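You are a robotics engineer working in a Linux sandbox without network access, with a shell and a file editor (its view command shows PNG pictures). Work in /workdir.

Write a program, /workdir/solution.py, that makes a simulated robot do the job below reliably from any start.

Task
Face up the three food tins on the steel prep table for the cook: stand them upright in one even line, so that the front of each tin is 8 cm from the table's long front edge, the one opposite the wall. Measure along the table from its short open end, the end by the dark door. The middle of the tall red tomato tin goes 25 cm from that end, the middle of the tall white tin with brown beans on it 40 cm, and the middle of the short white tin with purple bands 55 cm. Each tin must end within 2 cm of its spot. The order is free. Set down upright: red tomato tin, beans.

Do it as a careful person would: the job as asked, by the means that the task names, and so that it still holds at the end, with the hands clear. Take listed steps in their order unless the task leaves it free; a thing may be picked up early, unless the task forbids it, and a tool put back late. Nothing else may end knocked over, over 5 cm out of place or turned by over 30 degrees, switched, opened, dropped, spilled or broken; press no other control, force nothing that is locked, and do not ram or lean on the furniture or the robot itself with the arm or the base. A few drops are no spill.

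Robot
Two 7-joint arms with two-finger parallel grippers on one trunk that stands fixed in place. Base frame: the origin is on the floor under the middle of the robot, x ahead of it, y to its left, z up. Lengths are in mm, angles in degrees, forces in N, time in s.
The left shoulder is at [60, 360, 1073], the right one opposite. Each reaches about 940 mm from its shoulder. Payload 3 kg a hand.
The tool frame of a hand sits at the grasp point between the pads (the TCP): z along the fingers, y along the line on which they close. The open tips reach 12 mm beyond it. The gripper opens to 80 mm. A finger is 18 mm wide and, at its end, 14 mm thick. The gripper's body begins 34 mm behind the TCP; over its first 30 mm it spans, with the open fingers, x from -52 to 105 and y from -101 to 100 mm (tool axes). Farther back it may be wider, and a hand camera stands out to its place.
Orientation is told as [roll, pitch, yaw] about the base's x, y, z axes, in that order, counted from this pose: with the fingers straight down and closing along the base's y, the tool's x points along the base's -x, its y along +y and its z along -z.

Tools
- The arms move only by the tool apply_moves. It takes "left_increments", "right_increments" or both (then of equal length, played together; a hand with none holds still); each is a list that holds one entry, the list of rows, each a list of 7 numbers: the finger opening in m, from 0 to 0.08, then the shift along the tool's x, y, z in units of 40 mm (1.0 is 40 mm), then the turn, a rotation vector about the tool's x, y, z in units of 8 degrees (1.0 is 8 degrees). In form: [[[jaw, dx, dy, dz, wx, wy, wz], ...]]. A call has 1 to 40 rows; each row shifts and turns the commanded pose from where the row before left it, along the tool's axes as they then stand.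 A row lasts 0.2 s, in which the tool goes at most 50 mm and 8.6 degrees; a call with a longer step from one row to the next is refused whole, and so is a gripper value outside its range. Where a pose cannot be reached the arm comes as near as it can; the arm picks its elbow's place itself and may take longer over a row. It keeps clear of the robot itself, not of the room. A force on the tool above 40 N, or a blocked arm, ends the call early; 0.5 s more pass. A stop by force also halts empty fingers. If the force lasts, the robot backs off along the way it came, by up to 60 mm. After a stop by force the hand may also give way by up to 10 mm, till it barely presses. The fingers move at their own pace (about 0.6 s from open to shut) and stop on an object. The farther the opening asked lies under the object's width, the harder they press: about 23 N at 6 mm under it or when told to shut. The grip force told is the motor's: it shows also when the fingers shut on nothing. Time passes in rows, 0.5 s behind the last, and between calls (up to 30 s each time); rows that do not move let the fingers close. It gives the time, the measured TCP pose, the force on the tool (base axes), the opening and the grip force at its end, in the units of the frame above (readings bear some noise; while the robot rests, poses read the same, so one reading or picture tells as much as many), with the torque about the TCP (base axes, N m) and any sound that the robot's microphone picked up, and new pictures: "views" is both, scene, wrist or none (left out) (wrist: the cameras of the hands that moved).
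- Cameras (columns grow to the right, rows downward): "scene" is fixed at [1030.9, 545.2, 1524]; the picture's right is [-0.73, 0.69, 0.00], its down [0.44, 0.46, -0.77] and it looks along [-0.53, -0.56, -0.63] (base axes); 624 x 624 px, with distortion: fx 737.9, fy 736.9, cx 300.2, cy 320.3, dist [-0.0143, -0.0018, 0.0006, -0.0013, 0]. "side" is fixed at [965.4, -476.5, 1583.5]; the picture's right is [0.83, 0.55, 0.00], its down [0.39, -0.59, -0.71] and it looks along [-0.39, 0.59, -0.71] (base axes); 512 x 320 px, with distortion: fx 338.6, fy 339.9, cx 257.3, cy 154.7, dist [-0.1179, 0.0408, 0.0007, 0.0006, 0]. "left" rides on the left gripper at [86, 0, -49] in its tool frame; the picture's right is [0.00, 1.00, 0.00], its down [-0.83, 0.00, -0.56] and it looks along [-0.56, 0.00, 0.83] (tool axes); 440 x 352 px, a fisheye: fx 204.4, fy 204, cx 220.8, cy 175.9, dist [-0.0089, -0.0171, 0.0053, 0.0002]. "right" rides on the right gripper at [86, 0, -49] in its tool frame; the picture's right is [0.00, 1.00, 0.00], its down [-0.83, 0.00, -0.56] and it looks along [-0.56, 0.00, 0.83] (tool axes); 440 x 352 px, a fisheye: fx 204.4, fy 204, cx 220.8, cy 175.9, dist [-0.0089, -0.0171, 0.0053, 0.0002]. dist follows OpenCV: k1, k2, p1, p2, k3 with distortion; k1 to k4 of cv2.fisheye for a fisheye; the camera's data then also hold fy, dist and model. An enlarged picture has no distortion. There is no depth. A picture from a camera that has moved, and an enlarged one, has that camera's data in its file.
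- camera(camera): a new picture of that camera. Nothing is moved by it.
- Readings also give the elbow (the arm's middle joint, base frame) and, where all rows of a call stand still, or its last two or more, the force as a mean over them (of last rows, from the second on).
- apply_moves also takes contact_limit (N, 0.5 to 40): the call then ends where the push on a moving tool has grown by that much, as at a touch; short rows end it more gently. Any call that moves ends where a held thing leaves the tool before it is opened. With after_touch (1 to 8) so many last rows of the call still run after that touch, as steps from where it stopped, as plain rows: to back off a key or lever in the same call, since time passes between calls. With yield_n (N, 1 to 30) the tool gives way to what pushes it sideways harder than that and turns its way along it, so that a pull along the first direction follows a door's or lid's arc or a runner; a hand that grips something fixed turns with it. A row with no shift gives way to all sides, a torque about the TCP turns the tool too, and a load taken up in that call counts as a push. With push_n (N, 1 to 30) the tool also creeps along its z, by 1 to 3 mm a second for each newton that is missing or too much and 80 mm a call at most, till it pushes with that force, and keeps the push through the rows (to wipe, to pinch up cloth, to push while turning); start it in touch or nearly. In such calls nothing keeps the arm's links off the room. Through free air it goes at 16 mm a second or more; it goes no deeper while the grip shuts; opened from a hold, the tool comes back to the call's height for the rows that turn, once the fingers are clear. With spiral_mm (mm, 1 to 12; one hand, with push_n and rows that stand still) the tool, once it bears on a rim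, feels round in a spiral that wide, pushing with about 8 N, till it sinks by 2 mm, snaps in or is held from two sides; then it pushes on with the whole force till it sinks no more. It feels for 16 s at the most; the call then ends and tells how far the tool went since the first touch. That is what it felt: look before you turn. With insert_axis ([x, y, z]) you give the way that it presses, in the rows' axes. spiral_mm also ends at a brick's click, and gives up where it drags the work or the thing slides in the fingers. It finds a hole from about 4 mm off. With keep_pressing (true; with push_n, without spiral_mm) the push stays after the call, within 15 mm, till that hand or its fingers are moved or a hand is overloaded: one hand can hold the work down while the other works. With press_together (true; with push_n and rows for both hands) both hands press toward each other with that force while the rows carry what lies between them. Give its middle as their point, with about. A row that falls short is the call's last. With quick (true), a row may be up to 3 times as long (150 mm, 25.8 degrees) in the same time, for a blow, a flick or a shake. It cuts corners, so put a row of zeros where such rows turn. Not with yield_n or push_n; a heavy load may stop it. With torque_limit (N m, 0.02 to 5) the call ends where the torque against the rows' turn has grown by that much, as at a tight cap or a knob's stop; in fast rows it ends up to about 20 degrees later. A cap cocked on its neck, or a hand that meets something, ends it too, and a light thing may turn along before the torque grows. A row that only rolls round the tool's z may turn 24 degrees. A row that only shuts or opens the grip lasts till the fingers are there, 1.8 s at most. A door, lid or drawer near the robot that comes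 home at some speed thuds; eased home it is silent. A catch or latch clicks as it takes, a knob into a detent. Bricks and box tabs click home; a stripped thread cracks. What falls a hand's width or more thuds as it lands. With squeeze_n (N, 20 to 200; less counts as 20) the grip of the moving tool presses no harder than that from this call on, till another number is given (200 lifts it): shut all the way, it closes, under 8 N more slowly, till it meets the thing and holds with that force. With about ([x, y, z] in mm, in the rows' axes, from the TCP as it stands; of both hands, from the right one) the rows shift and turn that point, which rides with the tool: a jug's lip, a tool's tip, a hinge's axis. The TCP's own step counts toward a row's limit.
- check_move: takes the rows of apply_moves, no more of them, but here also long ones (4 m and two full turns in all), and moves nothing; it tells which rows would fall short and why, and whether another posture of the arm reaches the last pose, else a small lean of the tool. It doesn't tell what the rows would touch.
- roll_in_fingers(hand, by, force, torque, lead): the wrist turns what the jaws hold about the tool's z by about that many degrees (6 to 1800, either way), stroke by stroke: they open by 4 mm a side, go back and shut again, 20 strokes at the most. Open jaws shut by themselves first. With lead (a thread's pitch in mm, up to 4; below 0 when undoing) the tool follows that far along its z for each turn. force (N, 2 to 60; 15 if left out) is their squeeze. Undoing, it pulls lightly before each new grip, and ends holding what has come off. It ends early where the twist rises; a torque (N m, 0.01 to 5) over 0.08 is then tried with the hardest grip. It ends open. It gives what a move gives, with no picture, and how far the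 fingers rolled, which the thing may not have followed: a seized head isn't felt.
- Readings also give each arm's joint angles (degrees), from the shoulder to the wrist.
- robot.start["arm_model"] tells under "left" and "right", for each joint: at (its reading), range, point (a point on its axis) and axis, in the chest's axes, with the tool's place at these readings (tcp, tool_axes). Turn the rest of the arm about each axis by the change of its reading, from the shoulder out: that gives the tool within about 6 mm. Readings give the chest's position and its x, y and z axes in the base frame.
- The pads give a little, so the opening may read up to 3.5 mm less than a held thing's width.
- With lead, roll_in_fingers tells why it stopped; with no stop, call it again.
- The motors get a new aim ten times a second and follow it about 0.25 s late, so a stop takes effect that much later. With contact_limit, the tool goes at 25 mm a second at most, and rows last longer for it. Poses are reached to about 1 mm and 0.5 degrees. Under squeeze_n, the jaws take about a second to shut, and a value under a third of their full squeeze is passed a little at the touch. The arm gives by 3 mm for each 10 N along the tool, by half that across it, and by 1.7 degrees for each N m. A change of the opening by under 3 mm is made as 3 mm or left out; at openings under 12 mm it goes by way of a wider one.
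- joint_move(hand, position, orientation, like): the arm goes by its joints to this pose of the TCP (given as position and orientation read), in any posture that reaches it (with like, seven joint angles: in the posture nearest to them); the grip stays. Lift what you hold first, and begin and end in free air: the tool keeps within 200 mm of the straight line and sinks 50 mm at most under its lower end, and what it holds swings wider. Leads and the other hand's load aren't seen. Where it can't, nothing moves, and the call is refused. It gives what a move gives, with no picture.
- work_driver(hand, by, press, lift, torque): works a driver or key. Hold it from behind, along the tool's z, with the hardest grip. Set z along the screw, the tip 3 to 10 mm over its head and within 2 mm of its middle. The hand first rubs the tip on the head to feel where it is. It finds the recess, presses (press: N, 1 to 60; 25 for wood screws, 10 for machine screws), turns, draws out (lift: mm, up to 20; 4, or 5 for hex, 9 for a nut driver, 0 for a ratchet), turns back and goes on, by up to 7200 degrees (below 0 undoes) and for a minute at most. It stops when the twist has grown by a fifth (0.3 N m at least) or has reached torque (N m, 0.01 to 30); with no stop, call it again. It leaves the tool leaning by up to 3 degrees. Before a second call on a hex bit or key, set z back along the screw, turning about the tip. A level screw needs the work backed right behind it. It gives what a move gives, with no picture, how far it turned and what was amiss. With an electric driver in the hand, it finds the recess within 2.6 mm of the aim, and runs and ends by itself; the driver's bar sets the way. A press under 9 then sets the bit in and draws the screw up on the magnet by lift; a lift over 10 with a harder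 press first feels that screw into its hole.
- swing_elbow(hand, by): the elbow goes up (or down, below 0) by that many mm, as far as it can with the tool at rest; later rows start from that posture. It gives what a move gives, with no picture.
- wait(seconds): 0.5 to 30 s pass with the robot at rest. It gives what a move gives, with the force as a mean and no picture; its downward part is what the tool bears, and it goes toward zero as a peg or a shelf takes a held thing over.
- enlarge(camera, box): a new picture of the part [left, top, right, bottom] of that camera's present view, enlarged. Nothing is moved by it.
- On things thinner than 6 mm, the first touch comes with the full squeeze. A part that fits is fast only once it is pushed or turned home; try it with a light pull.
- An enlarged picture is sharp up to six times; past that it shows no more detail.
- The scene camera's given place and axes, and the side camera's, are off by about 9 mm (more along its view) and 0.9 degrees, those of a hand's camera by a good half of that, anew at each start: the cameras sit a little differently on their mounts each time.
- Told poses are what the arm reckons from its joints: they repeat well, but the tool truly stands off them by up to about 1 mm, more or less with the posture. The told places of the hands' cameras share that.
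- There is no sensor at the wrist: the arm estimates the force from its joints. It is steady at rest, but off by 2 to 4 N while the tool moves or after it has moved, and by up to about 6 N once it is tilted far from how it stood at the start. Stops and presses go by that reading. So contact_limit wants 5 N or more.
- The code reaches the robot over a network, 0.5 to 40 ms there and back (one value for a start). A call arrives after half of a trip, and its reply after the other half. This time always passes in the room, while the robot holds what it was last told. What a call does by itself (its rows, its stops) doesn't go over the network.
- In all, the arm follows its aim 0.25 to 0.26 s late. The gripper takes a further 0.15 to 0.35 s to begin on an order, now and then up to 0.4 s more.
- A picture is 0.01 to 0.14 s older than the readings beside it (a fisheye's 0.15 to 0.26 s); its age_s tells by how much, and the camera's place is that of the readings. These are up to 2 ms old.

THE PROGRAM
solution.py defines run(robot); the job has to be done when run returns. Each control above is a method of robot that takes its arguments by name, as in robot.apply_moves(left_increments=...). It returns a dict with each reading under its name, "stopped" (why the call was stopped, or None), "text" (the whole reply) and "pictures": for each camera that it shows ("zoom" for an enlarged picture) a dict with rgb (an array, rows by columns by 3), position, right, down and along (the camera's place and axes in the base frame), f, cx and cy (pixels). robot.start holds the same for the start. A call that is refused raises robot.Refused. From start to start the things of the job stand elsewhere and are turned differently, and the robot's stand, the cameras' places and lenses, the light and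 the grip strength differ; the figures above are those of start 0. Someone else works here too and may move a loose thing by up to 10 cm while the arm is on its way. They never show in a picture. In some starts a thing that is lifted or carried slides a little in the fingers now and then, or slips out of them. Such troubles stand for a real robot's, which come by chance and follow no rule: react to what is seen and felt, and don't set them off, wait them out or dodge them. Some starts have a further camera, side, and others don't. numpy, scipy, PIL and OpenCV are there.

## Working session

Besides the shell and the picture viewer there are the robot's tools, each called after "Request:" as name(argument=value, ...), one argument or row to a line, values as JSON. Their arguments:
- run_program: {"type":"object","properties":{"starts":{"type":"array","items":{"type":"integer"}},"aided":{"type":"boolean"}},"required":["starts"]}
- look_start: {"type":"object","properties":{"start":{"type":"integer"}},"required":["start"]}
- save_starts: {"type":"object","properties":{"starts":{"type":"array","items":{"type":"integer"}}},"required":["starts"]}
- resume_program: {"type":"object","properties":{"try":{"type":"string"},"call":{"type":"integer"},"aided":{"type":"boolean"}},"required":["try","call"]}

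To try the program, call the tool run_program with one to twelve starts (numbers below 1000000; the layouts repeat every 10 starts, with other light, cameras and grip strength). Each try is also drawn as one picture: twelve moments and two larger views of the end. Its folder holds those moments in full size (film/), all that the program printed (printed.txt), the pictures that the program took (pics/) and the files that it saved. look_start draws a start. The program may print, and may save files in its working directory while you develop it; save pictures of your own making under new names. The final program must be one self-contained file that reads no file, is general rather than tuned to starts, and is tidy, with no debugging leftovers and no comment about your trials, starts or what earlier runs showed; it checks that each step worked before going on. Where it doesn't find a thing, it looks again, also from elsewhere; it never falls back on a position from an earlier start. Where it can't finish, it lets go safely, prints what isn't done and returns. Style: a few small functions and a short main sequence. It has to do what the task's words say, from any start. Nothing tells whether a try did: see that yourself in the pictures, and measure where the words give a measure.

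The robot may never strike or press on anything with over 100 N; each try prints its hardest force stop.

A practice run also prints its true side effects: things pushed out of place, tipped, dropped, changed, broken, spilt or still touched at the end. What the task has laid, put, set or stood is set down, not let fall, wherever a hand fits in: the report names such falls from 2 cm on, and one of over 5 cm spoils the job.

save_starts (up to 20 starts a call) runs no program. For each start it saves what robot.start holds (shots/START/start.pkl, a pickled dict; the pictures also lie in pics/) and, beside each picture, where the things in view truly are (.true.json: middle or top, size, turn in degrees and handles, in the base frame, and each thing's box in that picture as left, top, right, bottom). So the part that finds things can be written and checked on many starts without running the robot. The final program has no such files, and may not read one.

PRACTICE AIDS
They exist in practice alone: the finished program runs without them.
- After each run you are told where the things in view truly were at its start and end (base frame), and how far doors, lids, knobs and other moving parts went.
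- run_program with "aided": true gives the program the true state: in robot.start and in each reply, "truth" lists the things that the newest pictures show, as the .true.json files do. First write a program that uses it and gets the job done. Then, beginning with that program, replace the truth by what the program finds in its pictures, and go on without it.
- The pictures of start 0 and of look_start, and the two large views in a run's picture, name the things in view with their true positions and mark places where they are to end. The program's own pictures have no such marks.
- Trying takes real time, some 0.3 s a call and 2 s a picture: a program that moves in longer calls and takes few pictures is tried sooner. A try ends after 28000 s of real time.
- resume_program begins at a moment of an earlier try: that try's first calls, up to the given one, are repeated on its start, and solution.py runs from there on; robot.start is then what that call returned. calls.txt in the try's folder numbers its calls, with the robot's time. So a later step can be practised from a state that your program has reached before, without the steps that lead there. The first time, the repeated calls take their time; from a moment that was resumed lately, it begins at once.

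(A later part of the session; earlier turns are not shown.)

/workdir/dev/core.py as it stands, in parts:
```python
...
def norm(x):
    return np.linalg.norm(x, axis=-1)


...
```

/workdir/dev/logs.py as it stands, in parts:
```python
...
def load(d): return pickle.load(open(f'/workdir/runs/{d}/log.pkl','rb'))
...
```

```bash
cd /workdir/runs; cat 012_start29553/pics/050_right.json; echo; python - <<'EOF'
import json,glob,os,numpy as np,cv2
runs=['011_start100','011_start102','011_start105','011_start107','011_start108','012_start29553','012_start96219','012_start107320','012_start218435']
for r in runs:
    fs=sorted(f for f in glob.glob(r+'/pics/*.json') if not os.path.basename(f).startswith('000'))
    fs.sort(key=lambda f:int(os.path.basename(f).split('_')[0]))
    print(r,[(os.path.basename(f)[:-5],int(json.load(open(f))['position'][2])) for f in fs][:70])
EOF
```

```text
{"position": [605.2, -151.9, 1052.5], "right": [-0.4922, 0.8705, 0.0003], "down": [0.7201, 0.4069, 0.5621], "along": [0.4892, 0.2769, -0.8271], "f": 204.4, "cx": 220.8, "cy": 175.9, "fy": 204.0, "dist": [-0.0089, -0.0171, 0.0053, 0.0002], "model": "fisheye", "age_s": 0.235}
011_start100 [('009_left', 1319), ('015_right', 1320), ('021_left', 1195), ('024_left', 1190), ('028_left', 1193), ('031_left', 1185), ('038_right', 1192), ('041_right', 1191), ('045_right', 1194), ('053_left', 1019), ('061_left', 1189), ('065_left', 1192), ('068_left', 1188), ('072_left', 1190), ('079_right', 1187), ('082_right', 1193), ('086_right', 1190), ('094_left', 1013), ('098_left', 962), ('102_left', 986), ('105_left', 987), ('108_left', 989), ('112_left', 988), ('115_left', 987), ('118_left', 988), ('130_left', 1194), ('133_left', 1189), ('136_left', 1192), ('142_right', 1186), ('145_right', 1193), ('149_right', 1191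), ('152_right', 1193), ('159_left', 1035), ('163_left', 1036), ('167_left', 980), ('170_left', 1004), ('174_left', 1005), ('177_left', 1005), ('188_left', 1188), ('191_left', 1192), ('194_left', 1188), ('198_left', 1192), ('203_right', 1187), ('207_right', 1194), ('210_right', 1189), ('215_right', 1006), ('219_right', 944), ('222_right', 968), ('225_right', 970), ('229_right', 970), ('232_right', 969), ('243_left', 1193), ('246_left', 1189), ('249_left', 1194), ('252_left', 1184), ('258_right', 1195), ('261_right', 1189), ('264_right', 1194)]
011_start102 [('009_left', 1319), ('015_right', 1320), ('021_left', 1193), ('025_left', 1192), ('028_left', 1193), ('032_left', 1190), ('039_right', 1194), ('042_right', 1183), ('046_right', 1183), ('051_right', 1037), ('059_left', 1193), ('062_left', 1193), ('066_left', 1192), ('072_right', 1195), ('076_right', 1187), ('079_right', 1185), ('083_right', 1178), ('088_right', 1053), ('093_right', 991), ('096_right', 1015), ('100_right', 1015), ('103_right', 1015), ('106_right', 1016), ('110_right', 1015), ('113_right', 1015), ('125_left', 1192), ('128_left', 1193), ('134_right', 1194), ('137_right', 1190), ('140_right', 1190), ('143_right', 1180), ('147_right', 1179), ('152_right', 1054), ('155_right', 1052), ('160_right', 990), ('163_right', 1015), ('166_right', 1015), ('169_right', 1015), ('181_left', 1193), ('184_left', 1193), ('187_left', 1192), ('193_right', 1193), ('196_right', 1187), ('199_right', 1189), ('203_right', 1178), ('208_right', 967), ('211_right', 967), ('215_right', 914), ('218_right', 939), ('221_right', 940), ('225_right', 941), ('228_right', 939), ('231_right', 939), ('234_right', 941), ('245_left', 1192), ('249_left', 1193), ('252_left', 1192), ('257_right', 1188), ('261_right', 1192), ('264_right', 1182), ('267_right',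 1180)]
011_start105 [('008_left', 1319), ('014_right', 1320), ('020_left', 1192), ('024_left', 1192), ('027_left', 1192), ('031_left', 1187), ('037_right', 1193), ('041_right', 1193), ('044_right', 1195), ('053_left', 1018), ('060_left', 1192), ('064_left', 1193), ('067_left', 1189), ('074_right', 1195), ('077_right', 1192), ('081_right', 1194), ('084_right', 1194), ('092_left', 1044), ('096_left', 1044), ('100_left', 985), ('104_left', 1010), ('107_left', 1010), ('110_left', 1009), ('114_left', 1011), ('117_left', 1009), ('129_left', 1191), ('132_left', 1193), ('135_left', 1192), ('141_right', 1190), ('145_right', 1193), ('148_right', 1193), ('151_right', 1193), ('158_left', 1051), ('162_left', 1051), ('166_left', 989), ('169_left', 1014), ('173_left', 1015), ('176_left', 1014), ('187_left', 1193), ('190_left', 1192), ('193_left', 1191), ('197_left', 1193), ('202_right', 1192), ('206_right', 1193), ('209_right', 1194), ('214_right', 1007), ('217_right', 1007), ('221_right', 944), ('224_right', 968), ('227_right', 969), ('231_right', 969), ('234_right', 969), ('245_left', 1193), ('248_left', 1193), ('251_left', 1193), ('257_right', 1188), ('260_right', 1194), ('263_right', 1194), ('266_right', 1194)]
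011_start107 [('009_left', 1318), ('015_right', 1321), ('021_left', 1190), ('025_left', 1193), ('028_left', 1192), ('035_right', 1189), ('038_right', 1193), ('042_right', 1182), ('045_right', 1180), ('050_right', 1053), ('058_left', 1193), ('062_left', 1191), ('065_left', 1193), ('072_right', 1192), ('075_right', 1186), ('079_right', 1183), ('082_right', 1176), ('087_right', 1053), ('091_right', 1052), ('095_right', 991), ('099_right', 1015), ('102_right', 1015), ('105_right', 1016), ('109_right', 1016), ('112_right', 1015), ('115_right', 1016), ('127_left', 1193), ('130_left', 1192), ('136_right', 1194), ('139_right', 1187), ('143_right', 1188), ('146_right', 1179), ('149_right', 1177), ('154_right', 1053), ('159_right', 990), ('162_right', 1015), ('165_right', 1016), ('176_left', 1193), ('179_left', 1193), ('183_left', 1193), ('188_right', 1193), ('192_right', 1187), ('195_right', 1187), ('198_right', 1177), ('203_right', 983), ('206_right', 982), ('211_right', 928), ('214_right', 953), ('217_right', 953), ('220_right', 952), ('223_right', 953), ('234_left', 1193), ('237_left', 1192), ('243_right', 1195), ('246_right', 1189), ('249_right', 1191), ('253_right', 1180), ('256_right', 1180), ('260_right', 1007), ('264_right', 1006), ('268_right', 945), ('271_right', 969), ('274_right', 969), ('277_right', 971), ('288_left', 1193), ('291_left', 1192), ('294_left', 1192), ('300_right', 1194), ('303_right', 1184), ('306_right', 1182)]
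011_start108 [('009_left', 1319), ('015_right', 1320), ('021_left', 1192), ('025_left', 1194), ('028_left', 1191), ('035_right', 1192), ('038_right', 1193), ('042_right', 1182), ('045_right', 1181), ('050_right', 1052), ('054_right', 1052), ('059_right', 990), ('062_right', 1015), ('066_right', 1016), ('069_right', 1016), ('073_right', 1015), ('076_right', 1015), ('079_right', 1016), ('092_left', 1192), ('096_left', 1193), ('099_left', 1193), ('105_right', 1194), ('109_right', 1186), ('112_right', 1184), ('115_right', 1176), ('120_right', 1053), ('123_right', 1053), ('128_right', 990), ('131_right', 1015), ('135_right', 1015), ('138_right', 1015), ('141_right', 1015), ('153_left', 1192), ('156_left', 1192), ('162_right', 1195), ('165_right', 1188), ('168_right', 1189), ('171_right', 1178), ('175_right', 1178), ('180_right', 1006), ('187_left', 1193), ('190_left', 1193), ('193_left', 1194), ('199_right', 1194), ('202_right', 1187), ('205_right', 1186), ('208_right', 1177), ('213_right', 1007), ('216_right', 1006), ('221_right', 943), ('224_right', 968), ('227_right', 969), ('230_right', 970), ('241_left', 1192), ('244_left', 1193), ('250_right', 1192), ('253_right', 1189), ('256_right', 1192), ('259_right', 1180), ('263_right', 1178)]
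012_start29553 [('009_left', 1320), ('015_right', 1320), ('021_left', 1192), ('024_left', 1193), ('028_left', 1193), ('034_right', 1193), ('038_right', 1194), ('041_right', 1184), ('045_right', 1186), ('050_right', 1052), ('058_left', 1194), ('061_left', 1192), ('065_left', 1192), ('071_right', 1192), ('075_right', 1190), ('078_right', 1189), ('082_right', 1178), ('087_right', 1053), ('092_right', 990), ('095_right', 1015), ('099_right', 1015), ('102_right', 1016), ('105_right', 1015), ('109_right', 1016), ('112_right', 1015), ('124_left', 1194), ('127_left', 1192), ('133_right', 1192), ('137_right', 1194), ('140_right', 1192), ('143_right', 1183), ('147_right', 1181), ('152_right', 1052), ('155_right', 1052), ('160_right', 990), ('163_right', 1015), ('166_right', 1015), ('169_right', 1016), ('181_left', 1193), ('184_left', 1193), ('187_left', 1193), ('193_right', 1195), ('196_right', 1191), ('200_right', 1191), ('203_right', 1181), ('208_right', 1006), ('212_right', 945), ('215_right', 970), ('218_right', 970), ('222_right', 970), ('225_right', 969), ('228_right', 969), ('239_left', 1193), ('242_left', 1193), ('248_right', 1193), ('251_right', 1195), ('254_right', 1194), ('257_right', 1184), ('261_right', 1183)]
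012_start96219 [('008_left', 1319), ('014_right', 1319), ('020_left', 1192), ('024_left', 1193), ('027_left', 1192), ('031_left', 1192), ('038_right', 1194), ('041_right', 1183), ('045_right', 1181), ('050_right', 1053), ('058_left', 1193), ('061_left', 1192), ('065_left', 1191), ('072_right', 1195), ('075_right', 1185), ('079_right', 1185), ('082_right', 1177), ('090_left', 1051), ('095_left', 990), ('098_left', 1014), ('101_left', 1014), ('105_left', 1015), ('108_left', 1014), ('111_left', 1014), ('115_left', 1015), ('118_left', 1014), ('129_left', 1193), ('133_left', 1192), ('139_right', 1193), ('142_right', 1188), ('145_right', 1190), ('149_right', 1180), ('152_right', 1178), ('157_right', 1053), ('162_right', 990), ('165_right', 1014), ('168_right', 1015), ('171_right', 1015), ('182_left', 1192), ('186_left', 1193), ('189_left', 1193), ('195_right', 1193), ('198_right', 1187), ('201_right', 1188), ('204_right', 1178), ('209_right', 982), ('212_right', 982), ('217_right', 928), ('220_right', 952), ('223_right', 952), ('226_right', 952), ('229_right', 953), ('232_right', 952), ('236_right', 952), ('247_left', 1193), ('250_left', 1193), ('253_left', 1193), ('259_right', 1190), ('262_right', 1192), ('265_right', 1182), ('268_right', 1180)]
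012_start107320 [('009_left', 1319), ('015_right', 1320), ('022_left', 1194), ('025_left', 1189), ('029_left', 1192), ('032_left', 1185), ('039_right', 1194), ('042_right', 1190), ('046_right', 1194), ('055_left', 1018), ('063_left', 1190), ('066_left', 1192), ('070_left', 1188), ('077_right', 1192), ('080_right', 1188), ('083_right', 1195), ('087_right', 1190), ('095_left', 1013), ('098_left', 1011), ('103_left', 944), ('106_left', 968), ('110_left', 971), ('113_left', 969), ('116_left', 970), ('120_left', 969), ('123_left', 970), ('135_left', 1195), ('138_left', 1188), ('141_left', 1192), ('147_right', 1186), ('150_right', 1194), ('154_right', 1189), ('157_right', 1194), ('165_left', 1027), ('168_left', 1027), ('172_left', 974), ('175_left', 1000), ('179_left', 999), ('182_left', 1000), ('185_left', 999), ('188_left', 999), ('199_left', 1189), ('203_left', 1192), ('206_left', 1188), ('209_left', 1191), ('215_right', 1187), ('218_right', 1194), ('221_right', 1189), ('226_right', 1007), ('229_right', 1007), ('233_right', 944), ('237_right', 969), ('240_right', 970), ('243_right', 970), ('246_right', 969), ('257_left', 1192), ('260_left', 1189), ('263_left', 1193), ('269_right', 1186), ('272_right', 1194), ('275_right', 1190), ('278_right', 1194)]
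012_start218435 [('009_left', 1319), ('015_right', 1320), ('021_left', 1193), ('024_left', 1193), ('028_left', 1190), ('035_right', 1187), ('038_right', 1194), ('042_right', 1193), ('045_right', 1193), ('053_left', 1019), ('058_left', 968), ('061_left', 993), ('065_left', 993), ('068_left', 994), ('080_left', 1194), ('084_left', 1193), ('087_left', 1189), ('094_right', 1194), ('097_right', 1192), ('100_right', 1194), ('104_right', 1193), ('112_left', 1051), ('119_left', 1194), ('122_left', 1191), ('125_left', 1193), ('131_right', 1193), ('134_right', 1193), ('138_right', 1194), ('141_right', 1193), ('148_left', 1052), ('153_left', 990), ('156_left', 1014), ('159_left', 1014), ('162_left', 1015), ('166_left', 1014), ('177_left', 1191), ('180_left', 1193), ('183_left', 1191), ('189_right', 1193), ('192_right', 1192), ('195_right', 1193), ('199_right', 1195), ('206_left', 1052), ('209_left', 1050), ('213_left', 989), ('217_left', 1014), ('220_left', 1014), ('223_left', 1015), ('234_left', 1192), ('237_left', 1193), ('240_left', 1192), ('246_right', 1189), ('249_right', 1193), ('252_right', 1194), ('255_right', 1193), ('260_right', 1007), ('264_right', 945), ('267_right', 970), ('270_right', 971), ('281_left', 1193), ('284_left', 1192), ('288_left', 1188), ('293_right', 1193), ('296_right', 1193), ('299_right', 1194), ('303_right', 1192), ('307_right', 1007), ('312_right', 945), ('315_right', 970), ('318_right', 969)]
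```

```bash
cd /workdir/runs; python - <<'EOF'
import json,numpy as np,cv2
cases=[('011_start100','053_left','094_left'),('011_start102','051_right','088_right'),('011_start105','053_left','096_left'),('011_start107','050_right','091_right'),('011_start108','180_right','216_right'),('012_start29553','050_right','087_right'),('012_start96219','050_right','090_left'),('012_start107320','055_left','098_left'),('012_start218435','112_left','148_left')]
tiles=[]
for r,a,b in cases:
    pa,pb=[np.array(json.load(open(f'{r}/pics/{n}.json'))['position']) for n in (a,b)]
    print(r,pa,pb,round(float(np.linalg.norm((pa-pb)[:2]))))
    ims=[cv2.resize(cv2.imread(f'{r}/pics/{n}.png'),(275,220)) for n in (a,b)]
    cv2.putText(ims[0],r[9:]+' failed look',(4,16),0,0.55,(0,255,255),2)
    cv2.putText(ims[1],'next look',(4,16),0,0.55,(0,255,255),2)
    tiles.append(np.hstack(ims))
cv2.imwrite('/workdir/dev/retries.png',np.vstack([np.hstack(tiles[i:i+3]) for i in (0,3,6)]))
EOF
```

```text
011_start100 [ 656.1  -41.5 1019.6] [ 722.2   13.7 1013.1] 86
011_start102 [ 716.3 -163.5 1037. ] [ 662.3 -121.4 1053.5] 68
011_start105 [ 614.1  -99.9 1018.5] [ 615.5  -35.5 1044.4] 64
011_start107 [ 663.7 -163.1 1053.3] [ 714.2 -138.1 1052.4] 56
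011_start108 [ 702.2 -283.  1006.7] [ 674.  -210.1 1006.8] 78
012_start29553 [ 605.2 -151.9 1052.5] [ 601.7 -124.1 1053.1] 28
012_start96219 [ 643.9  -89.5 1053.1] [ 668.3   82.  1051.2] 173
012_start107320 [ 659.2  -45.7 1018.6] [ 687.7 -111.8 1011.9] 72
012_start218435 [ 568.6   49.  1051.7] [ 576.7  -16.1 1052.5] 66
```

View /workdir/dev/retries.png

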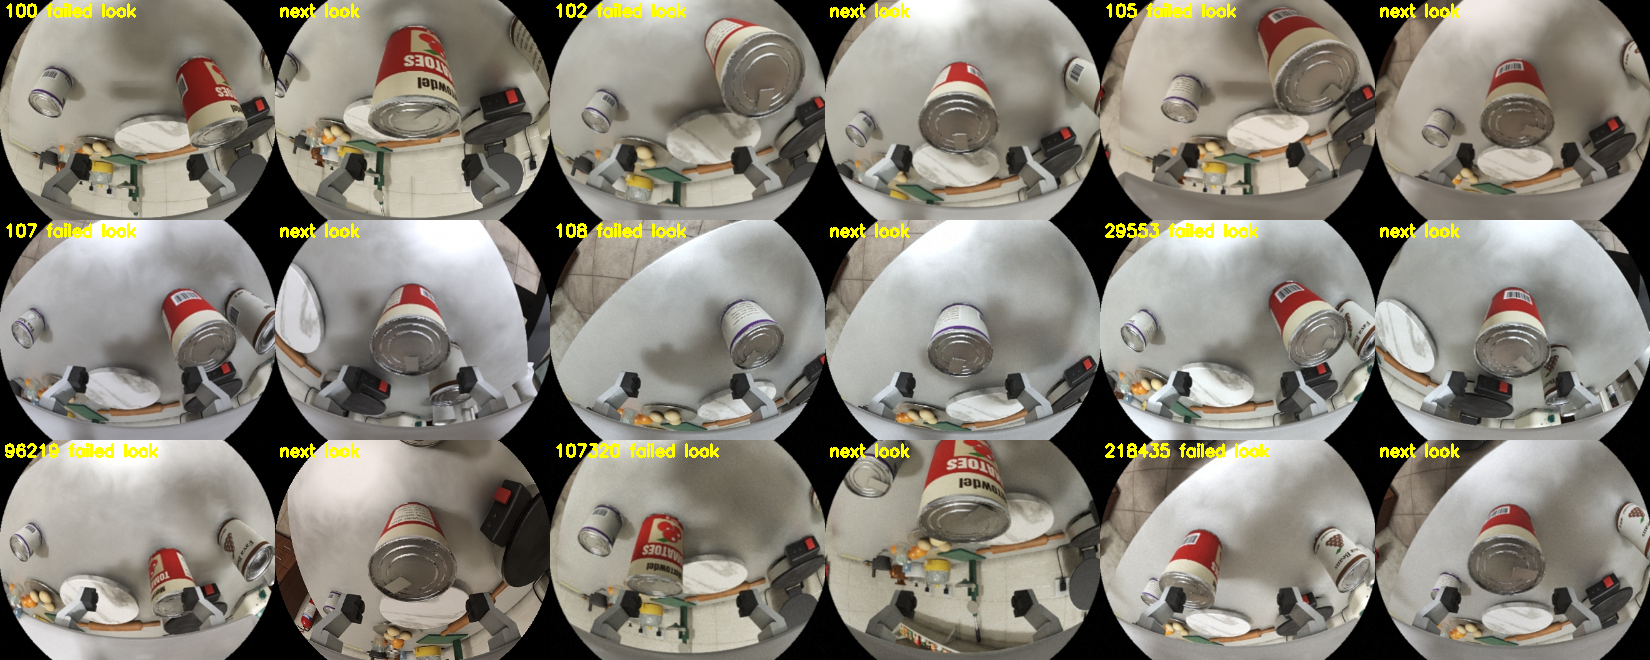

